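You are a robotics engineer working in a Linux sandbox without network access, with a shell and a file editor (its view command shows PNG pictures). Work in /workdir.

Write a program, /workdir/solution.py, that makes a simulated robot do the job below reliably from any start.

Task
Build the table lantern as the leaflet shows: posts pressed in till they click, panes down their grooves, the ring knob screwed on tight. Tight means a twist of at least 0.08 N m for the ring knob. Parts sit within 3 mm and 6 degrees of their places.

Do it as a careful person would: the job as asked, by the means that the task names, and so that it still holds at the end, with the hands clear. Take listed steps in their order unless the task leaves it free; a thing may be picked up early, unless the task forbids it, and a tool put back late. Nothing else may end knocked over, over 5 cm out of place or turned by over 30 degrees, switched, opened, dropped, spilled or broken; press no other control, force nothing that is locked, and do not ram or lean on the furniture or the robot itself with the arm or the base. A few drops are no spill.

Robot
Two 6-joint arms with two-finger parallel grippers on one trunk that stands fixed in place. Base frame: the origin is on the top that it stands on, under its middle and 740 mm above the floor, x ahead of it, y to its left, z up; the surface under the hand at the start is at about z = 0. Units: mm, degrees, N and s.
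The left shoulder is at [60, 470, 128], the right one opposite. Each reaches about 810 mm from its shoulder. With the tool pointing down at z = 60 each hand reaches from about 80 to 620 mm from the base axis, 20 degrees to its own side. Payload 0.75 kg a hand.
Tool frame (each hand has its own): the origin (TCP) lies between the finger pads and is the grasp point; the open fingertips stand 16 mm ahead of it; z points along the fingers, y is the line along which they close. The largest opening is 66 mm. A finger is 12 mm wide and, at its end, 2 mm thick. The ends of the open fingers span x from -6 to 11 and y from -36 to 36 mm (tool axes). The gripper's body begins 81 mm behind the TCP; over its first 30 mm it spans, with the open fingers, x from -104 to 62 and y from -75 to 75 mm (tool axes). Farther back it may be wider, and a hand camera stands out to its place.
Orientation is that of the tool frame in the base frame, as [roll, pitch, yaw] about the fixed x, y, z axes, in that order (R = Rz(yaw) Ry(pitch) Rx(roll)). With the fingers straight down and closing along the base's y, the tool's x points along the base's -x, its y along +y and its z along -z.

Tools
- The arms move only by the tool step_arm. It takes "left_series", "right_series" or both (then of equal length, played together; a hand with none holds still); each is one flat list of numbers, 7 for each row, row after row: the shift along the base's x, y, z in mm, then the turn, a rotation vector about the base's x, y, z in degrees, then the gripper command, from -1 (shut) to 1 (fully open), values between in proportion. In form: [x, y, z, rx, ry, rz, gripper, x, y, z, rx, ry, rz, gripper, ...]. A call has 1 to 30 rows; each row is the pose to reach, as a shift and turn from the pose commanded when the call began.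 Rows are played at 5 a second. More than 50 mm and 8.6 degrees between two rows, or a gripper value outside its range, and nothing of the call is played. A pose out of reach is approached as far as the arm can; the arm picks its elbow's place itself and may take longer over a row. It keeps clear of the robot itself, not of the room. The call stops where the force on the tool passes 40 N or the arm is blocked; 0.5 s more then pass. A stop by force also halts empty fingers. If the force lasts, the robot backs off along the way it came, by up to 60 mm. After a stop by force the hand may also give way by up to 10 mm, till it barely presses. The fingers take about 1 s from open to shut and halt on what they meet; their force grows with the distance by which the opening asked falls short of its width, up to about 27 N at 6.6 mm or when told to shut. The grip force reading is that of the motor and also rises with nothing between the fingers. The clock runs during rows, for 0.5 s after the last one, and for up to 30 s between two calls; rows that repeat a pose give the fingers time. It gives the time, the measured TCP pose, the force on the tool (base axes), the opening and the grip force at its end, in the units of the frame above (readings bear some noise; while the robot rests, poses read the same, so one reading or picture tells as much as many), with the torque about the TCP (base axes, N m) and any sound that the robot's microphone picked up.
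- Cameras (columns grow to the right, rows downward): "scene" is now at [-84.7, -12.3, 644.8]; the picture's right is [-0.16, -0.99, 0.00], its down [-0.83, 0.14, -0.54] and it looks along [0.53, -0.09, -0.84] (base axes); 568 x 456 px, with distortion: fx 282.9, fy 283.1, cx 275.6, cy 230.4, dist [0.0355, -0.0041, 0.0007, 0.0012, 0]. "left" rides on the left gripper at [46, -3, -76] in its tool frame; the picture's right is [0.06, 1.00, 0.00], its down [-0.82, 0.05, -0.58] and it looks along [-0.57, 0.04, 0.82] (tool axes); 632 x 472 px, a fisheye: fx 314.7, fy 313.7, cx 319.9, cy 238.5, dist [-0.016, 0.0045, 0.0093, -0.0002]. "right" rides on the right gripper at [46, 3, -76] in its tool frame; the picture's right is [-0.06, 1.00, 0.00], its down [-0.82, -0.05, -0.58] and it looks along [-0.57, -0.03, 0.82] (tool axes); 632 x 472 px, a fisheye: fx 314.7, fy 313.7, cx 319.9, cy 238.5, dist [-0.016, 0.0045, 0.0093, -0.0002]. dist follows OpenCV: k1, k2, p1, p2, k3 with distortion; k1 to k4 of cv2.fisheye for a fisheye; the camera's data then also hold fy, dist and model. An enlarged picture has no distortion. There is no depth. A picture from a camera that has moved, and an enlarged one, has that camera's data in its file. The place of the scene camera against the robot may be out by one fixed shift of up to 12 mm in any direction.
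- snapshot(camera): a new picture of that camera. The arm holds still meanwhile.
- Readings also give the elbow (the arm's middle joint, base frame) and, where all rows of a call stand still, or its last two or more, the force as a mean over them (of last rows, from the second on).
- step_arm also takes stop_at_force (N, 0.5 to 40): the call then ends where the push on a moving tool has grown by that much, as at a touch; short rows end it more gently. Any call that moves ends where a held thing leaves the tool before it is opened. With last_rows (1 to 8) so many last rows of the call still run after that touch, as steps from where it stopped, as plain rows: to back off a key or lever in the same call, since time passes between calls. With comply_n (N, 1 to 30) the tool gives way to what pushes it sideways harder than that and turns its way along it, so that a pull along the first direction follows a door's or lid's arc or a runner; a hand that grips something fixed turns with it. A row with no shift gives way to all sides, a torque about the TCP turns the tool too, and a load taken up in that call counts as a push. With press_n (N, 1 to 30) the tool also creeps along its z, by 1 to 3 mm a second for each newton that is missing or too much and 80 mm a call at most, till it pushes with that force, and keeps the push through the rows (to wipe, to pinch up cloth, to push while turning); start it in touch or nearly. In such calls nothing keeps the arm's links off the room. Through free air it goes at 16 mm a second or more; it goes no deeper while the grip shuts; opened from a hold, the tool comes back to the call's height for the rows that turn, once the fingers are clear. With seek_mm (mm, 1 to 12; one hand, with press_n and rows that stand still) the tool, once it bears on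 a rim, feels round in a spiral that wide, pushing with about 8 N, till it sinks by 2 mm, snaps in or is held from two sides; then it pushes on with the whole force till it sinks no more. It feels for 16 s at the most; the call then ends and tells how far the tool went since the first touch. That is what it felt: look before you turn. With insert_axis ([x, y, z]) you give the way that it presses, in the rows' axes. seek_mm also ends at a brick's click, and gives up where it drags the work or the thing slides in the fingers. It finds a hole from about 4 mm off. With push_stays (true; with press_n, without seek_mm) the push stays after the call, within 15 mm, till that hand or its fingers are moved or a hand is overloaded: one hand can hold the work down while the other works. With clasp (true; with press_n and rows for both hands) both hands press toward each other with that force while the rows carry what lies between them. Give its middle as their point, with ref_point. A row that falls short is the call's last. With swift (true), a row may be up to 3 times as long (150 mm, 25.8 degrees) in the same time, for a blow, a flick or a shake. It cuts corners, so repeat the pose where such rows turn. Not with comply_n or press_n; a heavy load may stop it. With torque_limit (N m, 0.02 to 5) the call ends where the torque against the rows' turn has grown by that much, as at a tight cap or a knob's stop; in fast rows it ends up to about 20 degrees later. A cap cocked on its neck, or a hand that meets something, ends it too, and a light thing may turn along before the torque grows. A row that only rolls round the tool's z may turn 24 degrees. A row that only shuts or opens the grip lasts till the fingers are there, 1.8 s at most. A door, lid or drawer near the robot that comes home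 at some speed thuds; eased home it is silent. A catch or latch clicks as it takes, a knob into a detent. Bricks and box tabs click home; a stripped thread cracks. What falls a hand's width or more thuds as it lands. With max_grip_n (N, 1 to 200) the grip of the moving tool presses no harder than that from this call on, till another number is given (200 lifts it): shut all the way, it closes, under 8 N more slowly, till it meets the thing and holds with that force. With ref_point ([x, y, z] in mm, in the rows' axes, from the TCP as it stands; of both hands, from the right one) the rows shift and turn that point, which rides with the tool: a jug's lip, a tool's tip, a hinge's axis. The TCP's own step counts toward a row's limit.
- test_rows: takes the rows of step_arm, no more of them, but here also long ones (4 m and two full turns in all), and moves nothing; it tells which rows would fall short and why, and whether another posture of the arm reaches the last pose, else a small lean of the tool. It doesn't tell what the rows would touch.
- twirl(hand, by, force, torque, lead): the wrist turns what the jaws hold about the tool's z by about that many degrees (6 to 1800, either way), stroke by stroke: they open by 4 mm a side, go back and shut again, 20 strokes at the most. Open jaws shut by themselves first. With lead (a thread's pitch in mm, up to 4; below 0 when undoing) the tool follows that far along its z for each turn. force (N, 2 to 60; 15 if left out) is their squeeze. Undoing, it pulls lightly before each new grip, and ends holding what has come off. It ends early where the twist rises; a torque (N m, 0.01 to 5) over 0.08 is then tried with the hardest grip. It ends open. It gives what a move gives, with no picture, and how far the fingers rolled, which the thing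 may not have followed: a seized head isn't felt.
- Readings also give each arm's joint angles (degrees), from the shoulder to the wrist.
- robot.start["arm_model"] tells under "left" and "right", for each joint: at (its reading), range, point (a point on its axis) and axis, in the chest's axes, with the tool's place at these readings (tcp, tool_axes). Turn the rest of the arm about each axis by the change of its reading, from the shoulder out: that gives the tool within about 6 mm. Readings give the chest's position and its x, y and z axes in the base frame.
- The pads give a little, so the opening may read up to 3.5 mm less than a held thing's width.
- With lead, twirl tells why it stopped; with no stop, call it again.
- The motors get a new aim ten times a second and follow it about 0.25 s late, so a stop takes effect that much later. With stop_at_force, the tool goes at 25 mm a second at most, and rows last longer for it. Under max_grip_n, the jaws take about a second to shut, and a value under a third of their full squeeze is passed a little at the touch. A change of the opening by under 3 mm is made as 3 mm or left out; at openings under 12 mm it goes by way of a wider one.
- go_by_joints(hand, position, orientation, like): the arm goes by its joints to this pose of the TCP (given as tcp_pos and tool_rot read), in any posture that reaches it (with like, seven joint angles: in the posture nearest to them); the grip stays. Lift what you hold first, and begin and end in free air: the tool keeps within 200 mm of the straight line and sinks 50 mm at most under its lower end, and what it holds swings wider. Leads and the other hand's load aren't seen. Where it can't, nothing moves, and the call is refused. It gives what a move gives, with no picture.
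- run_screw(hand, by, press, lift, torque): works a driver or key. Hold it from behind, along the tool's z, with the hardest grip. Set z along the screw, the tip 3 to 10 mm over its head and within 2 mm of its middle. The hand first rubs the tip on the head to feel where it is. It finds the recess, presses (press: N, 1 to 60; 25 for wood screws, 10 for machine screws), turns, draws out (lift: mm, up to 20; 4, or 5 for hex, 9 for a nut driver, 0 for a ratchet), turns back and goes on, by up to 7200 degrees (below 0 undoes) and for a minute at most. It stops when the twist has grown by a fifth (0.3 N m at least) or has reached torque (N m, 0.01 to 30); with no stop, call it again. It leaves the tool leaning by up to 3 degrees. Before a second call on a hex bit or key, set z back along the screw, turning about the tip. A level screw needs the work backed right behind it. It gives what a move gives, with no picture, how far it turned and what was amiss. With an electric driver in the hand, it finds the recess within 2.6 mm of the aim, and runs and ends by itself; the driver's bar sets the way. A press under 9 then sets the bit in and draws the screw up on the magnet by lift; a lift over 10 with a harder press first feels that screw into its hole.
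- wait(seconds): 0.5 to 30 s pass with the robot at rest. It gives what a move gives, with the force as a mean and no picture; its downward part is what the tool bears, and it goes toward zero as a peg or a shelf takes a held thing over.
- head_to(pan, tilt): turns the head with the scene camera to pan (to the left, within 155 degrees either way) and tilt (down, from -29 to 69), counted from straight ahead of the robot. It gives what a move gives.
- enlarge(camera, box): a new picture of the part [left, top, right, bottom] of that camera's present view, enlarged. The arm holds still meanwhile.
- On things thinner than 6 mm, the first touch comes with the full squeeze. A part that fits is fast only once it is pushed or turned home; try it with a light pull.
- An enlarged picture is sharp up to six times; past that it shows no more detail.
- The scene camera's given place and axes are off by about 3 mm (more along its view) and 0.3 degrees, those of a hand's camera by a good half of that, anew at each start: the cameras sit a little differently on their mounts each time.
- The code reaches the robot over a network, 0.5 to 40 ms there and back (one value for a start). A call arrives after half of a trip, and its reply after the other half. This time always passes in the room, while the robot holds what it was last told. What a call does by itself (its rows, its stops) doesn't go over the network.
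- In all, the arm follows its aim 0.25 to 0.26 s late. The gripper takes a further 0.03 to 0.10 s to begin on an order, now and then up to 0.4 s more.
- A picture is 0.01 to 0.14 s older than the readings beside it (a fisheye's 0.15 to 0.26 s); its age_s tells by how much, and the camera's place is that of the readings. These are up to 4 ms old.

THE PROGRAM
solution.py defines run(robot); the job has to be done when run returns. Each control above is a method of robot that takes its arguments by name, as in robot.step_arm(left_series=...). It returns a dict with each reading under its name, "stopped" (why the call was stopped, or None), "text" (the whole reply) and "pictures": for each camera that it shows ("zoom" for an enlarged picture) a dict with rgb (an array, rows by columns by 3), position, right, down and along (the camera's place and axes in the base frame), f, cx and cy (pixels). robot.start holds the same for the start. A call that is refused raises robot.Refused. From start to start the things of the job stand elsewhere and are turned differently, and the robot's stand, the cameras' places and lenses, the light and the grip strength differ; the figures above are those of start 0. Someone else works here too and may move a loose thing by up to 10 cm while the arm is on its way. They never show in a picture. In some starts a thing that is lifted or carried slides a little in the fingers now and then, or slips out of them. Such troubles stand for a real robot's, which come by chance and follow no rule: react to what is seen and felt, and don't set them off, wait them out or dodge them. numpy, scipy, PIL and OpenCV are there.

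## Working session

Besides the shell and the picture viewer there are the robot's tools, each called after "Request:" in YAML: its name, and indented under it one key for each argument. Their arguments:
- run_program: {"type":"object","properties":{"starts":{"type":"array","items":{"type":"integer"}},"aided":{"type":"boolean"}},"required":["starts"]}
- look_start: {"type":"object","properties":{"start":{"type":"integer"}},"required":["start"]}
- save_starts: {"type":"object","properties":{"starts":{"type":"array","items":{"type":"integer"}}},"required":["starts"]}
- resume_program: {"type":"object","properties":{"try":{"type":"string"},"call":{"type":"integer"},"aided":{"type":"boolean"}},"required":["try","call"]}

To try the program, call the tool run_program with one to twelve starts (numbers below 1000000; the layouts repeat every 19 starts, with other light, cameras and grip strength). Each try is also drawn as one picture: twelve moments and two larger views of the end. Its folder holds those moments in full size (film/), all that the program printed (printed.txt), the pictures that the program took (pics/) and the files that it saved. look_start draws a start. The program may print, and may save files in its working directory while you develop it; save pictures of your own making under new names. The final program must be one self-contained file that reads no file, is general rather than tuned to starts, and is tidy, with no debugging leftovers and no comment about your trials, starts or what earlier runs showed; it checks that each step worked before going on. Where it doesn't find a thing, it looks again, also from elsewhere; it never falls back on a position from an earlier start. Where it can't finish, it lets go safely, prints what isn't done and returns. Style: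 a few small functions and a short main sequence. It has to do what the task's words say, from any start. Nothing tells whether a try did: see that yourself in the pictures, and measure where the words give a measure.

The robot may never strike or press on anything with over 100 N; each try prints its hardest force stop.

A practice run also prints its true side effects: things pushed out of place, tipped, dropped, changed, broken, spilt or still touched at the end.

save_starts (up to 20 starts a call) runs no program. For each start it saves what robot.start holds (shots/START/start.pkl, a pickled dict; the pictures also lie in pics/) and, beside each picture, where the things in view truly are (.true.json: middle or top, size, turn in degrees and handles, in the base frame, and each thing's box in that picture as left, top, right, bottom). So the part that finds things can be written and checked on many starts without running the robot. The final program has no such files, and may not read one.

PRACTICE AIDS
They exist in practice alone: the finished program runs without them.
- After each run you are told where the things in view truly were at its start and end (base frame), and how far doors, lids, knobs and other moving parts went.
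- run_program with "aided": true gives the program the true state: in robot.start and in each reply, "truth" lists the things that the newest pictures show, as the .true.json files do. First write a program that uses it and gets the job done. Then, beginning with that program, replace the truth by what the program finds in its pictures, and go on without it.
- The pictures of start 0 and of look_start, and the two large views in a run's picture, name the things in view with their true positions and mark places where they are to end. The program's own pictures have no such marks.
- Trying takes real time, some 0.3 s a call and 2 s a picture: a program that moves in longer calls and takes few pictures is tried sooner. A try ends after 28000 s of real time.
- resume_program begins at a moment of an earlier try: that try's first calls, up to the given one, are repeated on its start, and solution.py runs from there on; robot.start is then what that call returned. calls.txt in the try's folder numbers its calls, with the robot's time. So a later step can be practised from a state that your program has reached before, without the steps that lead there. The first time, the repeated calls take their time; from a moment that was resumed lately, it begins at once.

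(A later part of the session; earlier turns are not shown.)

```bash
cd /workdir && cat src/a_geo.py src/b_shapes.py src/b2_parts.py src/c_vision.py
```

```text
import collections
import contextlib
import dataclasses
import functools
import itertools

import cv2
import numpy as np
from scipy.linalg import block_diag
from scipy.sparse.csgraph import dijkstra
from scipy.spatial import ConvexHull
from scipy.spatial.distance import cdist
from scipy.spatial.transform import Rotation

inv, norm = np.linalg.inv, np.linalg.norm


class Trouble(Exception):
    """A step did not work out."""


# ---------------------------------------------------------------- poses (4 x 4, mm and degrees)

def shift(x=0.0, y=0.0, z=0.0):
    T = np.eye(4)
    T[:3, 3] = x, y, z
    return T


def turn(x=0.0, y=0.0, z=0.0):
    T = np.eye(4)
    T[:3, :3] = Rotation.from_rotvec([x, y, z], degrees=True).as_matrix()
    return T


def pose_of(twist):
    return shift(*twist[:3]) @ turn(*twist[3:])


def twist_of(T):
    return np.r_[T[:3, 3], Rotation.from_matrix(T[:3, :3]).as_rotvec(degrees=True)]


def apply(T, points):
    """Points of frame T in its parent frame; T may be a stack of poses."""
    moved = np.asarray(points, float) @ np.swapaxes(T[..., :3, :3], -1, -2)
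    return moved + (T[:3, 3] if T.ndim == 2 else T[..., None, :3, 3])


def between(A, B, share):
    """The pose that share of the way from A to B."""
    return A @ pose_of(share * twist_of(inv(A) @ B))


def yaw_of(T):
    return np.degrees(np.arctan2(T[1, 0], T[0, 0]))


def carry(T):
    """The 6 x 6 matrix that turns a small twist in frame T into one in T's parent frame."""
    A = np.kron(np.eye(2), T[:3, :3])
    A[:3, 3:] = np.radians(np.cross(T[:3, 3], T[:3, :3].T).T)
    return A


def spread(mm, degrees):
    """Covariance of a twist with these standard deviations."""
    return np.diag(np.r_[np.broadcast_to(mm, 3), np.broadcast_to(degrees, 3)] ** 2.0)



def turned(T, cov):
    """The covariance of a twist along the base frame's axes, in the axes of the pose T."""
    A = np.kron(np.eye(2), T[:3, :3].T)
    return A @ cov @ A.T

# ---------------------------------------------------------------- shapes of the parts

class Shape:
    """Points along the edges that pictures show, convex solids that hide, and boxes to keep clear of."""

    def __init__(self):
        self.solids, self.boxes = [], []
        self.points, self.along = np.zeros((0, 3)), np.zeros((0, 3))
        self.faces, self.round = np.zeros((0, 2, 3)), np.zeros(0, bool)

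    def edge(self, a, b, faces=np.zeros((2, 3)), is_round=False):
        n = int(np.ceil(norm(b - a) / 1.5))
        self.points = np.vstack([self.points, a + np.outer((np.arange(n) + 0.5) / n, b - a)])
        self.along = np.vstack([self.along, np.tile((b - a) / norm(b - a), (n, 1))])
        self.faces = np.concatenate([self.faces, np.tile(faces, (n, 1, 1))])
        self.round = np.r_[self.round, [is_round] * n]

    def outline(self, corners, faces=np.zeros((2, 3))):
        for a, b in zip(corners, np.roll(corners, 1, 0)):
            self.edge(a, b, faces)
        return self

    def solid(self, *rings, edges=True):
        hull = ConvexHull(np.vstack(rings))
        self.solids.append(np.unique(hull.equations.round(6), axis=0))
        for i, neighbours in enumerate(hull.neighbors if edges else ()):
            for j in neighbours[neighbours > i]:
                faces = hull.equations[[i, j], :3]
                if faces[0] @ faces[1] < 0.99999:
                    ends = hull.points[np.intersect1d(hull.simplices[i], hull.simplices[j])]
                    self.edge(*ends, faces, faces[0] @ faces[1] > 0.9)
        return self

    def box(self, half, low, high, x=0.0, y=0.0):
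        self.boxes.append((shift(x, y, (low + high) / 2), np.r_[np.broadcast_to(half, 2), (high - low) / 2]))
        return self

    def add(self, other, T=np.eye(4)):
        self.boxes += [(T @ middle, half) for middle, half in other.boxes]
        self.solids += [planes @ inv(T) for planes in other.solids]
        self.points = np.vstack([self.points, apply(T, other.points)])
        self.along = np.vstack([self.along, other.along @ T[:3, :3].T])
        self.faces = np.concatenate([self.faces, other.faces @ T[:3, :3].T])
        self.round = np.r_[self.round, other.round]
        return self

    def hides(self, eye, points):
        hidden = np.zeros(len(points), bool)
        for planes in self.solids:
            rate = (points - eye) @ planes[:, :3].T
            cross = -(planes[:, :3] @ eye + planes[:, 3] + 0.08) / np.where(rate == 0, 1e-12, rate)
            hidden |= np.where(rate < 0, cross, 0).max(1) < np.where(rate >= 0, cross, 1).min(1).clip(max=1)
        return hidden


def square(half, z, x=0.0, y=0.0):
    """Corners of a level square, or of a rectangle if half is a pair."""
    return np.c_[np.array([[1, 1], [-1, 1], [-1, -1], [1, -1]]) * half + [x, y], [z] * 4].astype(float)


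def circle(radius, z, sides=48):
    a = np.arange(sides) * 2 * np.pi / sides
    return np.c_[radius * np.cos(a), radius * np.sin(a), [z] * sides]



def base_shape():
    S = Shape().solid(square(66, 4.5), square(66, 22.9)).outline(square(65, 24))
    S.solid(circle(24, 24), circle(24, 34)).outline(circle(20.6, 34))
    for x, y, _ in square(50, 0):
        S.outline(square(5.77, 24, x, y)).outline(square(4.77, 22.9, x, y))
    return S.box(66, 0, 24).box(20, 24, 34)


def candle_shape():
    return Shape().solid(circle(20, 0), circle(20, 70)).box(18, 0, 70).box(2, 70, 77)


def post_shape():
    S = Shape()
    for yaw in QUARTERS:
        S.add(Shape().solid(square(3, 0, 5, 5), square(3, 110.3, 5, 5), square(2.05, 115.3, 5.95, 5.95)), turn(z=yaw))
    return S.solid(square(4, -13.5), square(4, 122.4), square(2.2, 124.2)).box(8, 0, 115).box(4, -14, 124)


def pane_shape():
    """The glass hardly shows, so the edges are those of the print on one face."""
    S = Shape()
    for half, angle in (((39.5, 53.5), 0), ((36.5, 50.5), 0), ((1, 30), 0), ((1, 30), 60), ((1, 30), 120)):
        S.add(Shape().outline(square(half, 0), FLAT), shift(0, -1.5, 57) @ turn(x=90) @ turn(z=angle))
    return S.box((45.5, 1.5), 0, 114)


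def frame_shape():
    S = Shape()
    for yaw in QUARTERS:
        bar = Shape().solid(square((61, 10.5), 0, 0, 50.5), square((61, 10.5), 12, 0, 50.5), edges=False)
        for half in (61, 40):
            bar.edge(np.array([half, half, 0.]), np.array([half, half, 12.]))
        S.add(bar.outline(square(4.4, 12, 50, 50)).box((61, 10.5), 0, 12, 0, 50.5), turn(z=yaw))
    for half, z in itertools.product((61, 40), (0, 12)):
        S.outline(square(half, z))
    return S


def roof_shape():
    S = Shape().solid(square(58, 8), square(58, 11)).solid(square(56, 11), square(17, 45))
    S.solid(square(16.9, 45), square(16.9, 66)).solid(circle(3, 66, 24), circle(3, 74.3, 24))
    return S.box(39, 0, 8).box(58, 8, 14).box(40, 14, 30).box(17, 30, 66).box(3, 66, 75)


def knob_shape():
    S = Shape().solid(circle(12, 0), circle(12, 9), circle(6.7, 14)).outline(circle(4.4, 0, 24))
    rings = [apply(shift(z=29) @ turn(y=a) @ shift(x=13.9), circle(2.95, 0, 16)) for a in range(0, 360, 15)]
    for ring, after in zip(rings, rings[1:] + rings[:1]):
        P, way = Shape().solid(ring, after), (after - ring).mean(0)
        keep = np.abs(P.along @ way) > 0.9 * norm(way)
        P.points, P.along, P.faces, P.round = P.points[keep], P.along[keep], P.faces[keep], P.round[keep] | True
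        S.add(P)
    return S.box(11, 0, 12).box((17, 3), 12, 46)


def board_shape(half, height, slot):
    S = Shape().solid(square(half, 0), square(half, height - 0.7), square(np.subtract(half, 0.7), height))
    for x in SLOTS:
        S.outline(square(slot, height, x))
    return S.box(half, 0, height)


def leaflet_shape():
    sheet = Shape().outline(square((210, 148), 0)).box((210, 148), -5, 0)
    return Shape().add(sheet, shift(0, -19, 135) @ turn(x=61.3)).box((210, 96), 0, 30)


@functools.lru_cache(64)
def hand_shape(gap):
    """The gripper in its tool frame; only the fingers' ends have edges."""
    S = Shape()
    for side in (1, -1):
        tip, middle, root = (np.array([[x, side * (gap / 2 + y), z] for x in xs for y in ys]) for xs, ys, z in FINGER)
        S.solid(tip, middle).solid(middle, root, edges=False)
    keep = S.points[:, 2] > -28
    S.points, S.along, S.faces, S.round = S.points[keep], S.along[keep], S.faces[keep], S.round[keep]
    for half, x, front, back in (((20, 75), 0, -58, -100), ((80, 28), -36, -82, -135), ((36, 36), 0, -82, -235)):
        S.solid(square(half, front, x), square(half, back, x), edges=False)
    return S


def hand_balls(gap):
    """Balls (x, y, z, radius) that cover the gripper in its tool frame, the fingers' first."""
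    z = np.r_[15.7, 8, 0, np.arange(-10, -70, -10)]
    xs, ys, zs = (np.array(v) for v in zip(*FINGER))
    balls = [np.c_[np.interp(-z, -zs, x), side * (gap / 2 + np.interp(-z, -zs, y)), z, 0 * z]
             for x in xs.T for y in ys.T for side in (1, -1)]
    balls += [[[0, y, -84, 22] for y in (-56, -28, 0, 28, 56)], [[x, 0, -108, 30] for x in (-86, -45, 0)]]
    return np.vstack([*balls, [[50, 0, -76, 15], [0, 0, -150, 38], [0, 0, -200, 38]]])


FLAT = np.array([[0, 0, 1], [0, 0, -1]])
QUARTERS = 0, 90, 180, 270
SLOTS = -75, -25, 25, 75
FINGER = ((-1.27, 8.58), (0, 1.4), 15.7), ((-16.1, 17.8), (3.65, 20.8), -30), ((-26, 25), (5, 28), -58)

# ---------------------------------------------------------------- fitting shapes to pictures

BINS = 12


class View:
    """An undistorted picture, its camera's pose and, by direction, the edge nearest to each pixel."""

    def __init__(self, picture, pose):
        self.pose, self.rgb = pose, picture['rgb']
        self.f, self.centre = picture['f'], np.array([picture['cx'], picture['cy']])
        self.size = np.array(self.rgb.shape[1::-1])
        place, angle = find_edges(self.rgb)
        self.edges = np.vstack([place, [[1e4, 1e4]]]).astype(np.float32)
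        self.nearest = np.full((BINS, *self.rgb.shape[:2]), -1, np.int32)
        pixel = np.clip(np.rint(place).astype(int), 0, self.size - 1)
        for b in range(BINS):
            chosen = np.flatnonzero(np.abs((angle - b * 180 / BINS + 90) % 180 - 90) < 17)
            if len(chosen):
                index = np.full(self.rgb.shape[:2], -1, np.int32)
                index[pixel[chosen, 1], pixel[chosen, 0]] = chosen
                _, label = cv2.distanceTransformWithLabels((index < 0).astype(np.uint8), cv2.DIST_L2, 5,
                                                           labelType=cv2.DIST_LABEL_PIXEL)
                self.nearest[b] = index[index >= 0][label - 1]

    def pixels(self, in_camera):
        return self.f * in_camera[..., :2] / np.maximum(in_camera[..., 2:], 1.0) + self.centre

    def project(self, points):
        return self.pixels(apply(inv(self.pose), points))

    def inside(self, pixels, margin=4):
        return ((pixels > margin) & (pixels < self.size - 1 - margin)).all(-1)

    def to_edge(self, pixels, normals):
        """The way from each pixel to the nearest edge that runs across its normal."""
        b = np.rint(np.arctan2(normals[..., 1], normals[..., 0]) * (BINS / np.pi)).astype(int) % BINS
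        at = np.clip(pixels + 0.5, 0, self.size - 1).astype(int)
        return self.edges[self.nearest[b, at[..., 1], at[..., 0]]] - pixels


def find_edges(rgb):
    """Sub-pixel places of a picture's colour edges and the directions of their normals."""
    smooth = cv2.GaussianBlur(np.log(rgb.astype(np.float32) + 25), (0, 0), 1.0)
    gx, gy = (cv2.Scharr(smooth, -1, *d, scale=1 / 32) for d in ((1, 0), (0, 1)))
    xx, xy, yy = ((a * b).mean(2) for a, b in ((gx, gx), (gx, gy), (gy, gy)))
    strength = np.sqrt((xx + yy + np.hypot(xx - yy, 2 * xy)) / 2)
    xx, xy, yy = (cv2.GaussianBlur(m, (0, 0), 1.2) for m in (xx, xy, yy))
    angle = np.arctan2(2 * xy, xx - yy) / 2
    u, v = np.meshgrid(*(np.arange(n, dtype=np.float32) for n in rgb.shape[1::-1]))
    nu, nv = np.cos(angle), np.sin(angle)
    before, after = (cv2.remap(strength, u + s * nu, v + s * nv, cv2.INTER_LINEAR,
                               borderMode=cv2.BORDER_REPLICATE) for s in (-1, 1))
    clear = np.hypot(xx - yy, 2 * xy) > 0.7 * (xx + yy)
    on = (strength > before) & (strength >= after) & clear & (strength > max(0.012, 3 * np.median(strength)))
    step = (after - before)[on] / (2 * (2 * strength - before - after)[on])
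    return np.c_[u[on] + step * nu[on], v[on] + step * nv[on]], np.degrees(angle[on])


def visible(view, shape, T, others, most):
    """Edge points and their directions, in the shape's frame, that the view shows of it at pose T."""
    eye = (inv(T) @ view.pose)[:3, 3]
    sight = shape.points - eye
    sight /= norm(sight, axis=1, keepdims=True)
    first, second = np.einsum('nij,nj->in', shape.faces, sight)
    edge_on = (shape.faces.prod(1).sum(1) < -0.99) & (np.abs(first) < 0.22)
    keep = (~shape.round | (first * second < 0)) & ~edge_on & (norm(np.cross(shape.along, sight), axis=1) > 0.1)
    keep &= view.inside(view.project(apply(T, shape.points))) & (apply(inv(view.pose) @ T, shape.points)[:, 2] > 20)
    index = np.flatnonzero(keep)[::1 + keep.sum() // (6 * most)]
    for other, place in ((shape, T), *others):
        into = inv(place) @ T
        index = index[~other.hides(apply(into, eye), apply(into, shape.points[index]))]
    cell = (view.project(apply(T, shape.points[index])) // 4).astype(int)
    index = index[np.sort(np.unique(cell @ [1, 4096], return_index=True)[1])]
    index = index[np.linspace(0, len(index) - 1, min(most, len(index))).astype(int)]
    return shape.points[index], shape.along[index]


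def misfit(view, samples, poses, slopes=True):
    """For each pose and edge point: the distance to the picture's edge, its part along the normal,
    and how that part changes with a twist of the shape."""
    points, along = (s.astype(np.float32) for s in samples)
    M = (inv(view.pose) @ poses).astype(np.float32)
    back = M[:, :3, :3].transpose(0, 2, 1)
    p, d = points @ back + M[:, None, :3, 3], along @ back
    depth = np.maximum(p[..., 2:], 1.0)
    ray = p[..., :2] / depth
    normal = (d[..., :2] - ray * d[..., 2:])[..., ::-1] * np.float32([-1, 1])
    normal /= np.hypot(normal[..., :1], normal[..., 1:]) + 1e-9
    way = view.to_edge(view.f * ray + view.centre.astype(np.float32), normal)
    across = (way * normal).sum(-1)
    distance = np.maximum(np.abs(across), np.hypot(way[..., 0], way[..., 1]) - 1.5)
    if not slopes:
        return distance
    pull = (np.concatenate([normal, -(normal * ray).sum(-1, keepdims=True)], -1) * (view.f / depth)) @ M[:, :3, :3]
    return distance, across, np.concatenate([pull, np.radians(np.cross(points, pull))], -1)


def poses_of(T, twists):
    P = np.tile(np.eye(4), (len(twists), 1, 1))
    P[:, :3, :3] = Rotation.from_rotvec(twists[:, 3:], degrees=True).as_matrix()
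    P[:, :3, 3] = twists[:, :3]
    return T @ P


def match(distance, reach):
    """The share of the edge points that lie within about this reach (pixels) of an edge."""
    return np.exp(-(distance / reach) ** 2 / 2).mean(1)


def descend(view, samples, T, prior, twists, reaches):
    """Draws each of the twists of T to the edges within ever shorter reach."""
    for reach in reaches:
        distance, across, slope = (x.astype(float) for x in misfit(view, samples, poses_of(T, twists)))
        weight = 1 / (1 + (distance / reach) ** 2) ** 2
        pull = (slope * weight[..., None]).transpose(0, 2, 1) / (reach ** 2 * max(1, distance.shape[1] / 150))
        sureness = pull @ slope
        twists = twists + np.linalg.solve(sureness + prior, pull @ across[..., None] - prior @ twists[..., None])[..., 0]
    return twists, match(distance, reach), sureness


Fit = collections.namedtuple('Fit', 'pose score sureness', defaults=(0.0, None))


def fit(view, shape, T, cov, others, tries=2500):
    """The shape's pose near T, the share of its edges found there and the pose's inverse covariance;
    cov is the covariance of T's error as a twist in the shape's frame."""
    samples, prior, random = visible(view, shape, T, others, 200), inv(cov), np.random.default_rng(0)
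    if len(samples[0]) < 20:
        return Fit(T)
    slope = misfit(view, samples, T[None])[2][0]
    reach = np.clip(np.sqrt(np.mean((slope @ cov * slope).sum(1))) / 4, 2, 14)
    twists = random.multivariate_normal(np.zeros(6), cov, tries, method='cholesky')
    score = match(misfit(view, [s[::2] for s in samples], poses_of(T, twists), False), reach)
    twists = np.vstack([np.zeros(6), twists[np.argsort(-score)[:60]]])
    twists, score, _ = descend(view, samples, T, prior, twists, np.geomspace(1.5 * reach, 1.5, 9))
    for count in (40, 20):
        best = twists[np.argmax(score - 0.004 * (twists @ prior * twists).sum(1))]
        samples = visible(view, shape, T @ pose_of(best), others, 500)
        if len(samples[0]) < 20:
            return Fit(T)
        sureness = descend(view, samples, T, prior, best[None], [4.0])[2][0]
        twists = np.vstack([best, random.multivariate_normal(best, inv(sureness / 30 + prior), count, method='cholesky')])
        twists, score, sureness = descend(view, samples, T, prior, twists, [3, 2, 1.5, 1, 1, 1])
    i = np.argmax(score - 0.004 * (twists @ prior * twists).sum(1))
    return Fit(T @ pose_of(twists[i]), score[i], sureness[i])


def search(view, shape, rests, others):
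    """Where on the table, and in which of these resting poses, a shape fits best; and that fit."""
    steps, likely = np.array(list(itertools.product(range(-78, 80, 4), repeat=2))), []
    for x, y, rest in itertools.product(range(20, 680, 160), range(-480, 481, 160), rests):
        poses = np.tile(shift(x, y) @ rest, (len(steps), 1, 1))
        samples = visible(view, shape, poses[0], (), 64)
        if len(samples[0]) >= 20:
            poses[:, :2, 3] += steps
            poses = poses[np.argsort(-match(misfit(view, [s[::4] for s in samples], poses, False), 3.5))[:80]]
            score = match(misfit(view, samples, poses, False), 3.5)
            likely.append((score.max(), poses[score.argmax()]))
    likely = [T for _, T in sorted(likely, key=lambda c: -c[0])[:200]
              if box_gaps(apply(T, shape.points.mean(0, keepdims=True)), boxes_of(others)) > 5]
    fits = [(T, fit(view, shape, T, turned(T, spread([3, 3, 6], [0.7, 0.7, 5])), others, 200)) for T in likely[:16]]
    return max(fits, key=lambda c: c[1].score, default=(None, Fit(None)))
```

```bash
cd /workdir && cat src/d_kin.py src/e_world.py
```

```text
# ---------------------------------------------------------------- kinematics

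def spins(axis, degrees):
    """Turns about the y (1) or z (2) axis by each of the angles."""
    c, s = np.cos(np.radians(degrees)), np.sin(np.radians(degrees))
    i, j = (axis + 1) % 3, (axis + 2) % 3
    T = np.tile(np.eye(4), (*np.shape(degrees), 1, 1))
    T[..., i, i], T[..., j, j], T[..., j, i], T[..., i, j] = c, c, s, -s
    return T


class Linkage:
    """One arm's joints: waist, shoulder, elbow, forearm roll, wrist pitch and wrist roll."""
    AXES = 2, 1, 1, 2, 1, 2
    USED = [0, 1, 3, 4, 5, 6]

    def __init__(self, model, chest):
        shoulder, elbow, wrist = np.array(model['point'])[[1, 3, 5]]
        mirror = model['axis'][0][2]
        self.signs = np.array([mirror, 1, 1, mirror, 1, mirror])
        self.shoulder = shoulder + chest
        self.upper, self.fore, self.hand = norm(elbow - shoulder), norm(wrist - elbow), norm(model['tcp'] - wrist)
        ahead = (elbow - shoulder) @ np.cross(model['axis'][1], [0, 0, 1])
        self.crank = np.degrees(np.arctan2(ahead, (elbow - shoulder)[2])) - model['at'][1]
        self.low, self.high = np.array(model['range'])[self.USED].T
        self.links = [shift(*self.shoulder), np.eye(4), shift(*(turn(y=self.crank) @ shift(z=self.upper))[:3, 3]),
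                      shift(z=self.fore), np.eye(4), np.eye(4)]

    def frames(self, q):
        """The frame after each joint, and the tool's, for one set of angles or many."""
        T, frames = np.eye(4), []
        for link, axis, angle in zip(self.links, self.AXES, np.moveaxis(q, -1, 0)):
            T = T @ link @ spins(axis, angle)
            frames.append(T)
        return frames + [T @ shift(z=self.hand)]

    def tool(self, q):
        return self.frames(q)[-1]

    def angles(self, T):
        """The angles for one tool pose or many; nan where the arm is too short."""
        x, y, z = np.moveaxis(T[..., :3, 3] - self.hand * T[..., :3, 2] - self.shoulder, -1, 0)
        cosine = (x * x + y * y + z * z - self.upper ** 2 - self.fore ** 2) / (2 * self.upper * self.fore)
        bend = np.arccos(np.where(np.abs(cosine) < 1, cosine, np.nan))
        lean = np.arctan2(np.hypot(x, y), z) - np.arctan2(self.fore * np.sin(bend), self.upper + self.fore * cosine)
        waist, lean, bend = np.degrees([np.arctan2(y, x), lean, bend])
        W = spins(1, -lean - bend) @ spins(2, -waist) @ T
        wrist = np.degrees([np.arctan2(W[..., 1, 2], W[..., 0, 2]), np.arccos(W[..., 2, 2].clip(-1, 1)),
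                            np.arctan2(W[..., 2, 1], -W[..., 2, 0])])
        return np.stack([waist, lean - self.crank, bend + self.crank, *wrist], -1)

    def loads(self, q):
        """A measure of the arm's own weight on each joint."""
        *frames, tool = self.frames(q)
        masses = (2, frames[2][:3, 3], 0.4), (3, frames[3][:3, 3], 0.5), (6, apply(tool, [0, 0, -110]), 0.9)
        return np.array([sum(m * np.cross(F[:3, axis], F[:3, 3] - p)[2] for link, p, m in masses if j < link) / 500
                         for j, (F, axis) in enumerate(zip(frames, self.AXES))])

    def slopes(self, q):
        """The tool's twist, in its own frame, for one degree of each joint."""
        *frames, tool = self.frames(q)
        return np.array([carry(inv(tool) @ F)[:, 3 + axis] for F, axis in zip(frames, self.AXES)]).T



# ---------------------------------------------------------------- what is known of all poses

class Node:
    """A frame that rides on a parent frame. The belief holds the covariance of its error."""

    def __init__(self, belief, parent, local, cov):
        self.belief, self.parent, self.local = belief, parent, local
        self.at = slice(len(belief.cov), len(belief.cov) + len(cov))
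        belief.cov = block_diag(belief.cov, cov)
        belief.nodes.append(self)

    @property
    def pose(self):
        return self.local if self.parent is None else self.parent.pose @ self.local

    def own_slopes(self):
        return np.eye(6)

    def slopes(self):
        """This frame's twist for a change of each of the belief's unknowns."""
        J = np.zeros((6, len(self.belief.cov))) if self.parent is None else carry(inv(self.local)) @ self.parent.slopes()
        J[:, self.at] = self.own_slopes()
        return J

    def correct(self, step):
        self.local = self.local @ pose_of(step)

    def doubt(self, cov):
        self.belief.cov[self.at, self.at] += cov

    def put(self, parent, local, cov):
        """Forgets what was known of this frame."""
        self.parent, self.local = parent, local
        self.belief.cov[self.at] = self.belief.cov[:, self.at] = 0
        self.doubt(cov)

    def attach(self, parent):
        """Lets it ride on another frame from where it is now."""
        A = np.eye(len(self.belief.cov))
        self.local, A[self.at] = self.belief.relate(parent, self)
        self.parent, self.belief.cov = parent, A @ self.belief.cov @ A.T


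class Joints(Node):
    """An arm's linkage, whose true angles differ from the readings by errors that depend on the posture."""

    def __init__(self, belief, linkage):
        spreads = np.repeat([1.3, 0.4, 0.4, 0.6], 6)
        super().__init__(belief, None, np.eye(4), np.diag(spreads ** 2))
        self.linkage, self.errors, self.reading, self.q = linkage, np.zeros(len(spreads)), None, None

    def terms(self, q):
        terms = np.ones(6), np.sin(np.radians(q)), np.cos(np.radians(q)), self.linkage.loads(q)
        return np.hstack([np.diag(t) for t in terms])

    def reading_at(self, q):
        return q - self.terms(q - self.q + self.reading) @ self.errors

    def own_slopes(self):
        return self.linkage.slopes(self.q) @ self.terms(self.reading)

    def correct(self, step=0.0):
        self.errors = self.errors + step
        self.q = self.reading + self.terms(self.reading) @ self.errors
        self.local = self.linkage.tool(self.q)


class Belief:
    """A Kalman filter over the poses of the arms, the cameras and the things."""

    def __init__(self):
        self.nodes, self.cov = [], np.zeros((0, 0))

    def things(self):
        return [node for node in self.nodes if isinstance(node, Thing)]

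    def relate(self, a, b):
        """The pose of b on a (None: the base frame), and its slopes."""
        if a is None:
            return b.pose, b.slopes()
        T = inv(a.pose) @ b.pose
        return T, b.slopes() - carry(inv(T)) @ a.slopes()

    def error(self, a, b):
        """The covariance of b's pose on a."""
        J = self.relate(a, b)[1]
        return J @ self.cov @ J.T

    def learn(self, a, b, measured, sureness):
        """Takes in a measured pose of b on a, with its inverse covariance."""
        total = np.zeros(len(self.cov))
        for _ in range(3):
            T, J = self.relate(a, b)
            gain = self.cov @ J.T @ np.linalg.solve(np.eye(6) + sureness @ J @ self.cov @ J.T, sureness)
            step = gain @ (twist_of(inv(T) @ measured) + J @ total) - total
            total += step
            for node in self.nodes:
                node.correct(step[node.at])
        cov = self.cov - gain @ J @ self.cov
        self.cov = (cov + cov.T) / 2


class Thing(Node):
    def __init__(self, belief, name, shape, parent=None, local=np.eye(4), cov=np.zeros((6, 6))):
        super().__init__(belief, parent, local, cov)
        self.name, self.shape = name, shape

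    def family(self):
        """Itself and the things that ride on it."""
        return [self] + [t for child in self.belief.things() if child.parent is self for t in child.family()]

    def slack(self):
        """The covariance of the twist by which it may have moved unseen."""
        return spread(1, 1)

    def whole(self):
        """Its shape with all that rides on it."""
        S = Shape()
        for thing in self.family():
            S.add(thing.shape, inv(self.pose) @ thing.pose)
        return S


def camera_pose(picture):
    T = shift(*picture['position'])
    T[:3, :3] = Rotation.from_matrix(np.array([picture[k] for k in ('right', 'down', 'along')]).T).as_matrix()
    return T


def stitched(tiles, f):
    """One picture of focal length f, put together from enlarged pictures of one camera."""
    starts = [-np.array([t['cx'], t['cy']]) * f / t['f'] for t in tiles]
    low = np.min(starts, 0)
    size = np.max([s + np.multiply(t['rgb'].shape[1::-1], f / t['f']) for s, t in zip(starts, tiles)], 0) - low
    rgb = np.zeros((int(size[1]), int(size[0]), 3), np.uint8)
    for start, t in zip(starts, tiles):
        move = np.c_[np.eye(2) * f / t['f'], start - low]
        cv2.warpAffine(t['rgb'], move, rgb.shape[1::-1], rgb, borderMode=cv2.BORDER_TRANSPARENT)
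    return dict(rgb=rgb, f=f, cx=-low[0], cy=-low[1])


FOUND = 0.5     # the share of a thing's edges that a picture must show


class Camera(Node):
    def __init__(self, belief, robot, name, parent, local, cov):
        super().__init__(belief, parent, local, cov)
        self.robot, self.name, self.data = robot, name, robot.start['pictures'][name]

    def view(self, points, f=0):
        """An enlarged picture of these points (None if they are out of sight), of focal length f if one is given."""
        p, size = apply(inv(self.pose), points), self.data['rgb'].shape[1::-1]
        off = np.hypot(p[:, 0], p[:, 1]) + 1e-9
        angle = np.arctan2(off, p[:, 2])
        radius = self.data['f'] * (angle if self.parent else np.tan(angle))
        pixels = (p[:, :2] * (radius / off)[:, None] + [self.data['cx'], self.data['cy']])[angle < 0.95]
        low, high = np.clip([pixels.min(0, initial=1e4), pixels.max(0, initial=0)], 0, size)
        if min(high - low) < 8:
            return None
        counts = np.ceil((high - low) / size * f / self.data['f']).clip(1).astype(int)
        boxes = [np.clip(low + (high - low) * np.add(cell, [[0], [1]]) / counts + [[-8], [8]], 0, size)
                 for cell in np.ndindex(*counts)]
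        tiles = [self.robot.enlarge(camera=self.name, box=box.astype(int).ravel().tolist())['pictures']['zoom']
                 for box in boxes]
        if self.parent:
            self.parent.track(camera_pose(tiles[0]) @ inv(self.parent.mount), self.parent.joints.reading)
        return View(stitched(tiles, f) if f else tiles[0], self.pose)

    def others(self, thing):
        return [(t.shape, t.pose) for t in self.belief.things() if t not in thing.family()]

    def see(self, view, thing):
        """Fits the thing, with what rides on it, to the view and learns from that; tells whether it was found."""
        view.pose, shape = self.pose, thing.whole()
        cov = 3 * self.belief.error(self, thing) + spread(0.3, 0.2)
        found = fit(view, shape, thing.pose, cov, self.others(thing))
        if 0 < found.score < 0.75:
            moved = fit(view, shape, thing.pose, cov + thing.slack(), self.others(thing))
            if moved.score > max(found.score + 0.12, FOUND + 0.05):
                thing.doubt(thing.slack())
                found = moved
        return self.learn(thing, found)

    def learn(self, thing, found):
        if found.score >= FOUND:
            self.belief.learn(self, thing, inv(self.pose) @ found.pose, found.sureness / 12)
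        return found.score >= FOUND

    def discover(self, view, part):
        """Searches the whole view for a part that rests on the table; tells whether it was found."""
        view.pose = self.pose
        rest, found = search(view, part.whole(), part.kind.rests, self.others(part))
        if found.score >= FOUND:
            part.put(None, rest, turned(rest, spread([10, 10, 0.2], [0.1, 0.1, 6])))
        return self.learn(part, found)

    def look(self, *things):
        """Looks at the things in one picture; tells for each whether it was found."""
        points = []
        for thing in things:
            unsure = 2.5 * np.sqrt(np.diag(self.belief.error(self, thing))[:3]) + 6
            points += [apply(thing.pose, thing.whole().points[::8] + unsure * corner)
                       for corner in itertools.product((-1, 1), repeat=3)]
        view = self.view(np.vstack(points))
        return [view is not None and self.see(view, thing) for thing in things]
```

```bash
cd /workdir && cat src/f_arm.py src/g_plan.py
```

```text
# ---------------------------------------------------------------- moving an arm

PLAY = np.array([0.35, 0.17, 0.43, 0.08, 0.08, 0.26])   # degrees by which each moving joint trails its aim,
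DRAG = np.array([0, 0.38, 0, 0, 0, 0])                  # more of that for each unit of load,
SAG = np.array([0, 0.82, 0.53, 0.5, 0.5, 0])            # and degrees by which it gives way to that load
SWAY = spread(1.2, 0.3)                                 # the tool's error beyond the joints' errors
PER_DEGREE = np.array([8, 9, 6, 3, 3.5, 1.5])           # mm that the hand travels for a degree of each joint
STIFFNESS = np.array([3.8, 3.8, 3.2, 1.7, 1.7, 1.7])    # N m for each degree that a joint is short of its aim
SHOULDER, ROLL = np.eye(6)[[1, 5]]


class Hand(Thing):
    """One arm's tool frame, with its camera, and the moves that make up for the joints' friction."""

    def __init__(self, belief, robot, side):
        self.robot, self.linkage = robot, Linkage(robot.start['arm_model'][side], np.array([0, 0, 128.0]))
        self.joints = Joints(belief, self.linkage)
        super().__init__(belief, side, None, self.joints, np.eye(4), SWAY)
        self.heard = ''
        self.note(robot.start)
        self.mount = inv(self.read) @ camera_pose(robot.start['pictures'][side])
        self.camera = Camera(belief, robot, side, self, self.mount, spread(1.7, 0.2))
        self.opening, self.other = 66.0, None
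        self.lose_aim()

    @property
    def q(self):
        return self.joints.q

    def lose_aim(self):
        """For when the robot has changed the commanded pose by itself."""
        self.bias = np.zeros(6)
        self.aim, self.aim_known = self.aim_for(self.joints.reading, 0), False

    def aim_for(self, reading, way):
        """What to command so that joints that move this way (1 or -1) come to rest at these readings."""
        load = self.linkage.loads(reading)
        return reading + self.bias - SAG * load + way * (PLAY + DRAG * np.abs(load))

    def find_aim(self):
        """In free air: commands the present pose outright, so that later rows start from a known pose."""
        if not self.aim_known:
            self.lose_aim()
            T = self.linkage.tool(self.aim)
            turned = Rotation.from_matrix(T[:3, :3]).as_euler('xyz', degrees=True)
            with contextlib.suppress(self.robot.Refused):
                self.note(self.robot.go_by_joints(hand=self.name, position=T[:3, 3].tolist(), orientation=turned.tolist(),
                                                  like=self.reply[self.name + '_joint angles']))
                self.aim_known = True

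    def note(self, reply):
        """Takes in the readings of a reply."""
        self.reply, self.gap = reply, reply[self.name + '_finger_gap']
        self.shape = hand_shape(round(self.gap, 1))
        self.heard += reply.get('text', '').partition('heard:')[2].partition('\n')[0]
        read = shift(*reply[self.name + '_tcp_pos'])
        read[:3, :3] = Rotation.from_euler('xyz', reply[self.name + '_tool_rot'], degrees=True).as_matrix()
        self.track(read, np.array(reply[self.name + '_joint angles'])[Linkage.USED] * self.linkage.signs)

    def track(self, read, reading):
        """Takes in the tool's pose as the motors read it, given joint readings near it."""
        self.read = read
        J, miss = self.linkage.slopes(reading), twist_of(inv(self.linkage.tool(reading)) @ self.read)
        reading = reading + J.T @ np.linalg.solve(J @ J.T + spread(1.5, 1), miss)
        if self.joints.reading is not None:
            kept = np.exp(-norm((reading - self.joints.reading) * PER_DEGREE) / 400)
            self.local = pose_of(kept * twist_of(self.local))
            self.belief.cov[self.at] *= kept
            self.belief.cov[:, self.at] *= kept
            self.doubt((1 - kept ** 2) * SWAY)
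        self.joints.reading = reading
        self.joints.correct()

    def angles(self, T):
        return self.linkage.angles(T @ inv(self.local))

    def pose_at(self, q):
        return self.linkage.tool(q) @ self.local

    def spare(self, q):
        """Degrees left to the nearest joint limit; below 0 where the posture is not to be had."""
        inward = self.linkage.signs[0]
        low = np.array([min(76.5 * inward, -62 * inward), -100, 20, -170, 10, -172])
        high = np.array([max(76.5 * inward, -62 * inward), 68, 145, 170, 124, 172])
        reading = q - self.q + self.joints.reading
        return np.nan_to_num(np.minimum(reading - low, high - reading).min(-1), nan=-99)

    def follow(self, path, hold=1, free=True):
        """Plays true joint angles row by row. In free air it learns how far the arm sags from its aim."""
        at, aim, aims, used = self.joints.reading, self.aim, [], False
        for q in path:
            reading = self.joints.reading_at(q)
            moves = np.abs(reading - at) * PER_DEGREE > 0.25
            aim = np.where(moves, self.aim_for(reading, np.sign(reading - at)), aim)
            at, used = np.where(moves, reading, at), used | moves
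            aims.append(aim)
        self.play(aims + aims[-1:] * hold)
        if free and self.aim_known:
            self.bias = self.bias + 0.4 * used * (at - self.joints.reading)

    def play(self, aims):
        """Commands these joint angles."""
        for first in range(0, len(aims), 30):
            start, rows = self.linkage.tool(self.aim), []
            for self.aim in aims[first:first + 30]:
                T = self.linkage.tool(self.aim)
                rows += [*(T - start)[:3, 3], *twist_of(T @ inv(start))[3:], self.opening / 33 - 1]
            self.note(self.robot.step_arm(**{self.name + '_series': [float(x) for x in rows]}))
            if self.reply['stopped'] or 'out of reach' in self.reply['text']:
                self.lose_aim()
            if self.reply['stopped']:
                raise Trouble(f'the {self.name} arm was {self.reply["stopped"]}')

    def swing(self, postures):
        """Goes through the postures by the joints."""
        path = []
        for a, b in itertools.pairwise([self.q, *postures]):
            ways = np.array([self.linkage.slopes(q) @ (b - a) for q in np.linspace(a, b, 5)])
            rows = int(max(norm(ways[:, :3], axis=1).max() / 36, norm(ways[:, 3:], axis=1).max() / 6.5)) + 1
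            path += [*np.linspace(a, b, rows + 1)[1:], b]
        self.follow(path, 2)

    def straight(self, start, end, pace):
        """The postures along the straight way between two tool poses, pace mm apart."""
        way = twist_of(inv(start) @ end)
        rows = int(max(norm(way[:3]), 3 * norm(way[3:])) / pace) + 1
        path = self.angles(np.array([between(start, end, (i + 1) / rows) for i in range(rows)]))
        if self.spare(path).min() < -2:
            raise Trouble(f'the {self.name} arm cannot reach')
        return path

    def line(self, T, pace=10.0, **how):
        self.follow(self.straight(self.pose, T, pace), **how)

    def settle(self, T, point, within=0.8, tries=5):
        """In free air, takes this point of the tool frame to where it is at the pose T. The big joints
        stick and slip by millimetres, so the wrist takes out what is left sideways."""
        for _ in range(tries):
            miss, twist = apply(T, point) - apply(self.pose, point), twist_of(T @ inv(self.pose))[3:]
            if norm(miss[:2]) > 4 or abs(miss[2]) > 2 or norm(twist[:2]) > 0.9:
                self.line(T)
            elif norm(miss[:2]) > within or abs(twist[2]) > 0.5:
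                J = carry(shift(*-apply(self.pose, point)) @ self.pose) @ self.linkage.slopes(self.q)
                weight = np.array([1, 1, 0.2, 0.5, 0.5, 1.2])
                step = np.linalg.lstsq(weight[:, None] * J[:, 3:], weight * np.r_[miss, twist], rcond=None)[0]
                self.follow([self.q + np.r_[0, 0, 0, step]])
            else:
                break

    def lean(self, newtons, point):
        """The change of aim with which this point of the tool frame bears down that much harder."""
        J = carry(shift(*-apply(self.pose, point)) @ self.pose) @ self.linkage.slopes(self.q)
        return -np.degrees(J[2] * newtons / 1000) / STIFFNESS

    def grip(self, opening):
        self.opening = opening
        self.play([self.aim] * 3)

    def spin(self, degrees, extra=0.0):
        """Rolls the tool about its own axis."""
        aim = self.aim + extra
        rows = int(np.ceil(abs(degrees) / 22.5))
        self.play([aim, *(aim + ROLL * degrees * (i + 1) / rows for i in range(rows))])


# ---------------------------------------------------------------- keeping clear

def robot_shape():
    """The table top, the camera mast and the feet of the arms."""
    S = Shape().box(2000, -500, 0).box(45, 0, 40).box((80, 30), 0, 750, -55)
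    for y in (470, -470):
        S.box(95, 0, 25, 60, y).box(60, 0, 165, 60, y)
    return S


def box_points(shape):
    """Points along the edges of a shape's boxes."""
    points = []
    for middle, half in shape.boxes:
        grid = np.array(list(itertools.product(*(np.linspace(-1, 1, int(h / 12) + 2) for h in half))))
        points.append(apply(middle, grid[(np.abs(grid) == 1).sum(1) > 1] * half))
    return np.vstack(points)


def boxes_of(placed):
    """The boxes of these pairs of a shape and its pose."""
    return [(T @ middle, half) for shape, T in placed for middle, half in shape.boxes]


def box_gaps(points, boxes):
    """Each point's distance to the nearest box."""
    least = np.full(points.shape[:-1], 1e3, np.float32)
    for middle, half in boxes:
        beyond = np.abs(apply(inv(middle).astype(np.float32), points.astype(np.float32))) - half.astype(np.float32)
        outside = np.maximum(beyond, 0)
        deepest = np.maximum(np.maximum(beyond[..., 0], beyond[..., 1]), beyond[..., 2])
        least = np.minimum(least, np.where(deepest > 0, np.sqrt(np.einsum('...i,...i', outside, outside)), deepest))
    return least


def arm_balls(hand, q, balls):
    """Centres and radii of these balls of the tool frame, followed by seven along the arm's links."""
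    frames = hand.linkage.frames(q)
    shoulder, elbow, wrist = (frames[i][..., None, :3, 3] for i in (1, 2, 4))
    links = [a + np.array(shares)[:, None] * (b - a) for a, b, shares in
             ((shoulder, elbow, [0.5, 0.75, 1]), (elbow, wrist, [0.2, 0.4, 0.6, 0.8]))]
    centres = np.concatenate([apply(frames[-1] @ hand.local, balls[:, :3]), *links], -2)
    return centres, np.r_[balls[:, 3], 35, 35, 45, 30, 30, 32, 32]


def clearance(hand, q, balls=None, ignore=()):
    """For each posture, the least distance (mm) from the arm to everything else. Without balls that stand
    for the gripper, it counts as it is now, with its load."""
    if balls is None:
        carried = [apply(t.local, box_points(t.shape)) for t in hand.family()[1:]]
        balls = np.vstack([hand_balls(hand.gap), *(np.c_[points, 0 * points[:, 0]] for points in carried)])
    centres, radii = arm_balls(hand, q, balls)
    boxes = boxes_of((t.shape, t.pose) for t in hand.belief.things() if t.parent is not hand and t not in ignore)
    gaps = [box_gaps(centres, boxes) - radii]
    far = np.r_[np.abs(balls[:, 2] + 175) > 40, [False] * 7]
    for mine, theirs, their_radii in ((far, centres[..., -7:, :], radii[-7:] - 25),
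                                      (slice(None), *arm_balls(hand.other, hand.other.q, hand_balls(hand.other.gap)[::2]))):
        apart = norm(centres[..., mine, None, :] - theirs[..., None, :, :], axis=-1)
        gaps.append((apart - their_radii).min(-1) - radii[mine])
    return np.concatenate(gaps, -1).min(-1)


def travel(hand, goal):
    """Takes the arm to a posture by a way that keeps clear of everything."""
    hand.find_aim()
    ends = np.array([hand.q, goal])
    room = clearance(hand, ends) - 1
    random = np.random.default_rng(0)
    stops = hand.q + random.random((200, 1)) * (goal - hand.q)
    stops += random.normal([0, -15, -10, 0, 0, 0], [15, 15, 20, 15, 20, 15], stops.shape) * random.random((200, 1)) * 1.5
    stops = np.vstack([ends, ends + [0, -8, 0, 0, 0, 0], stops])
    stops = np.vstack([ends, stops[2:][(hand.spare(stops[2:]) > 2) & (clearance(hand, stops[2:]) > 25)]])
    length = cdist(stops * PER_DEGREE, stops * PER_DEGREE)
    cost = length + 60

    @functools.cache
    def clear(i, j):
        q = np.linspace(stops[i], stops[j], int(length[i, j] / 12) + 2)
        needed = (room + 0.15 * cdist(q * PER_DEGREE, ends * PER_DEGREE)).min(1).clip(max=25)
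        return (clearance(hand, q) >= needed).all()

    while clear.cache_info().currsize < 1500:
        before, way = dijkstra(cost, indices=1, return_predecessors=True)[1], [0]
        if before[0] < 0:
            break
        while way[-1] != 1:
            way.append(before[way[-1]])
        blocked = [(i, j) for i, j in zip(way, way[1:]) if not clear(i, j)]
        if not blocked:
            return hand.swing(stops[way[1:]])
        for i, j in blocked:
            cost[i, j] = cost[j, i] = np.inf
    raise Trouble(f'no clear way for the {hand.name} arm')
```

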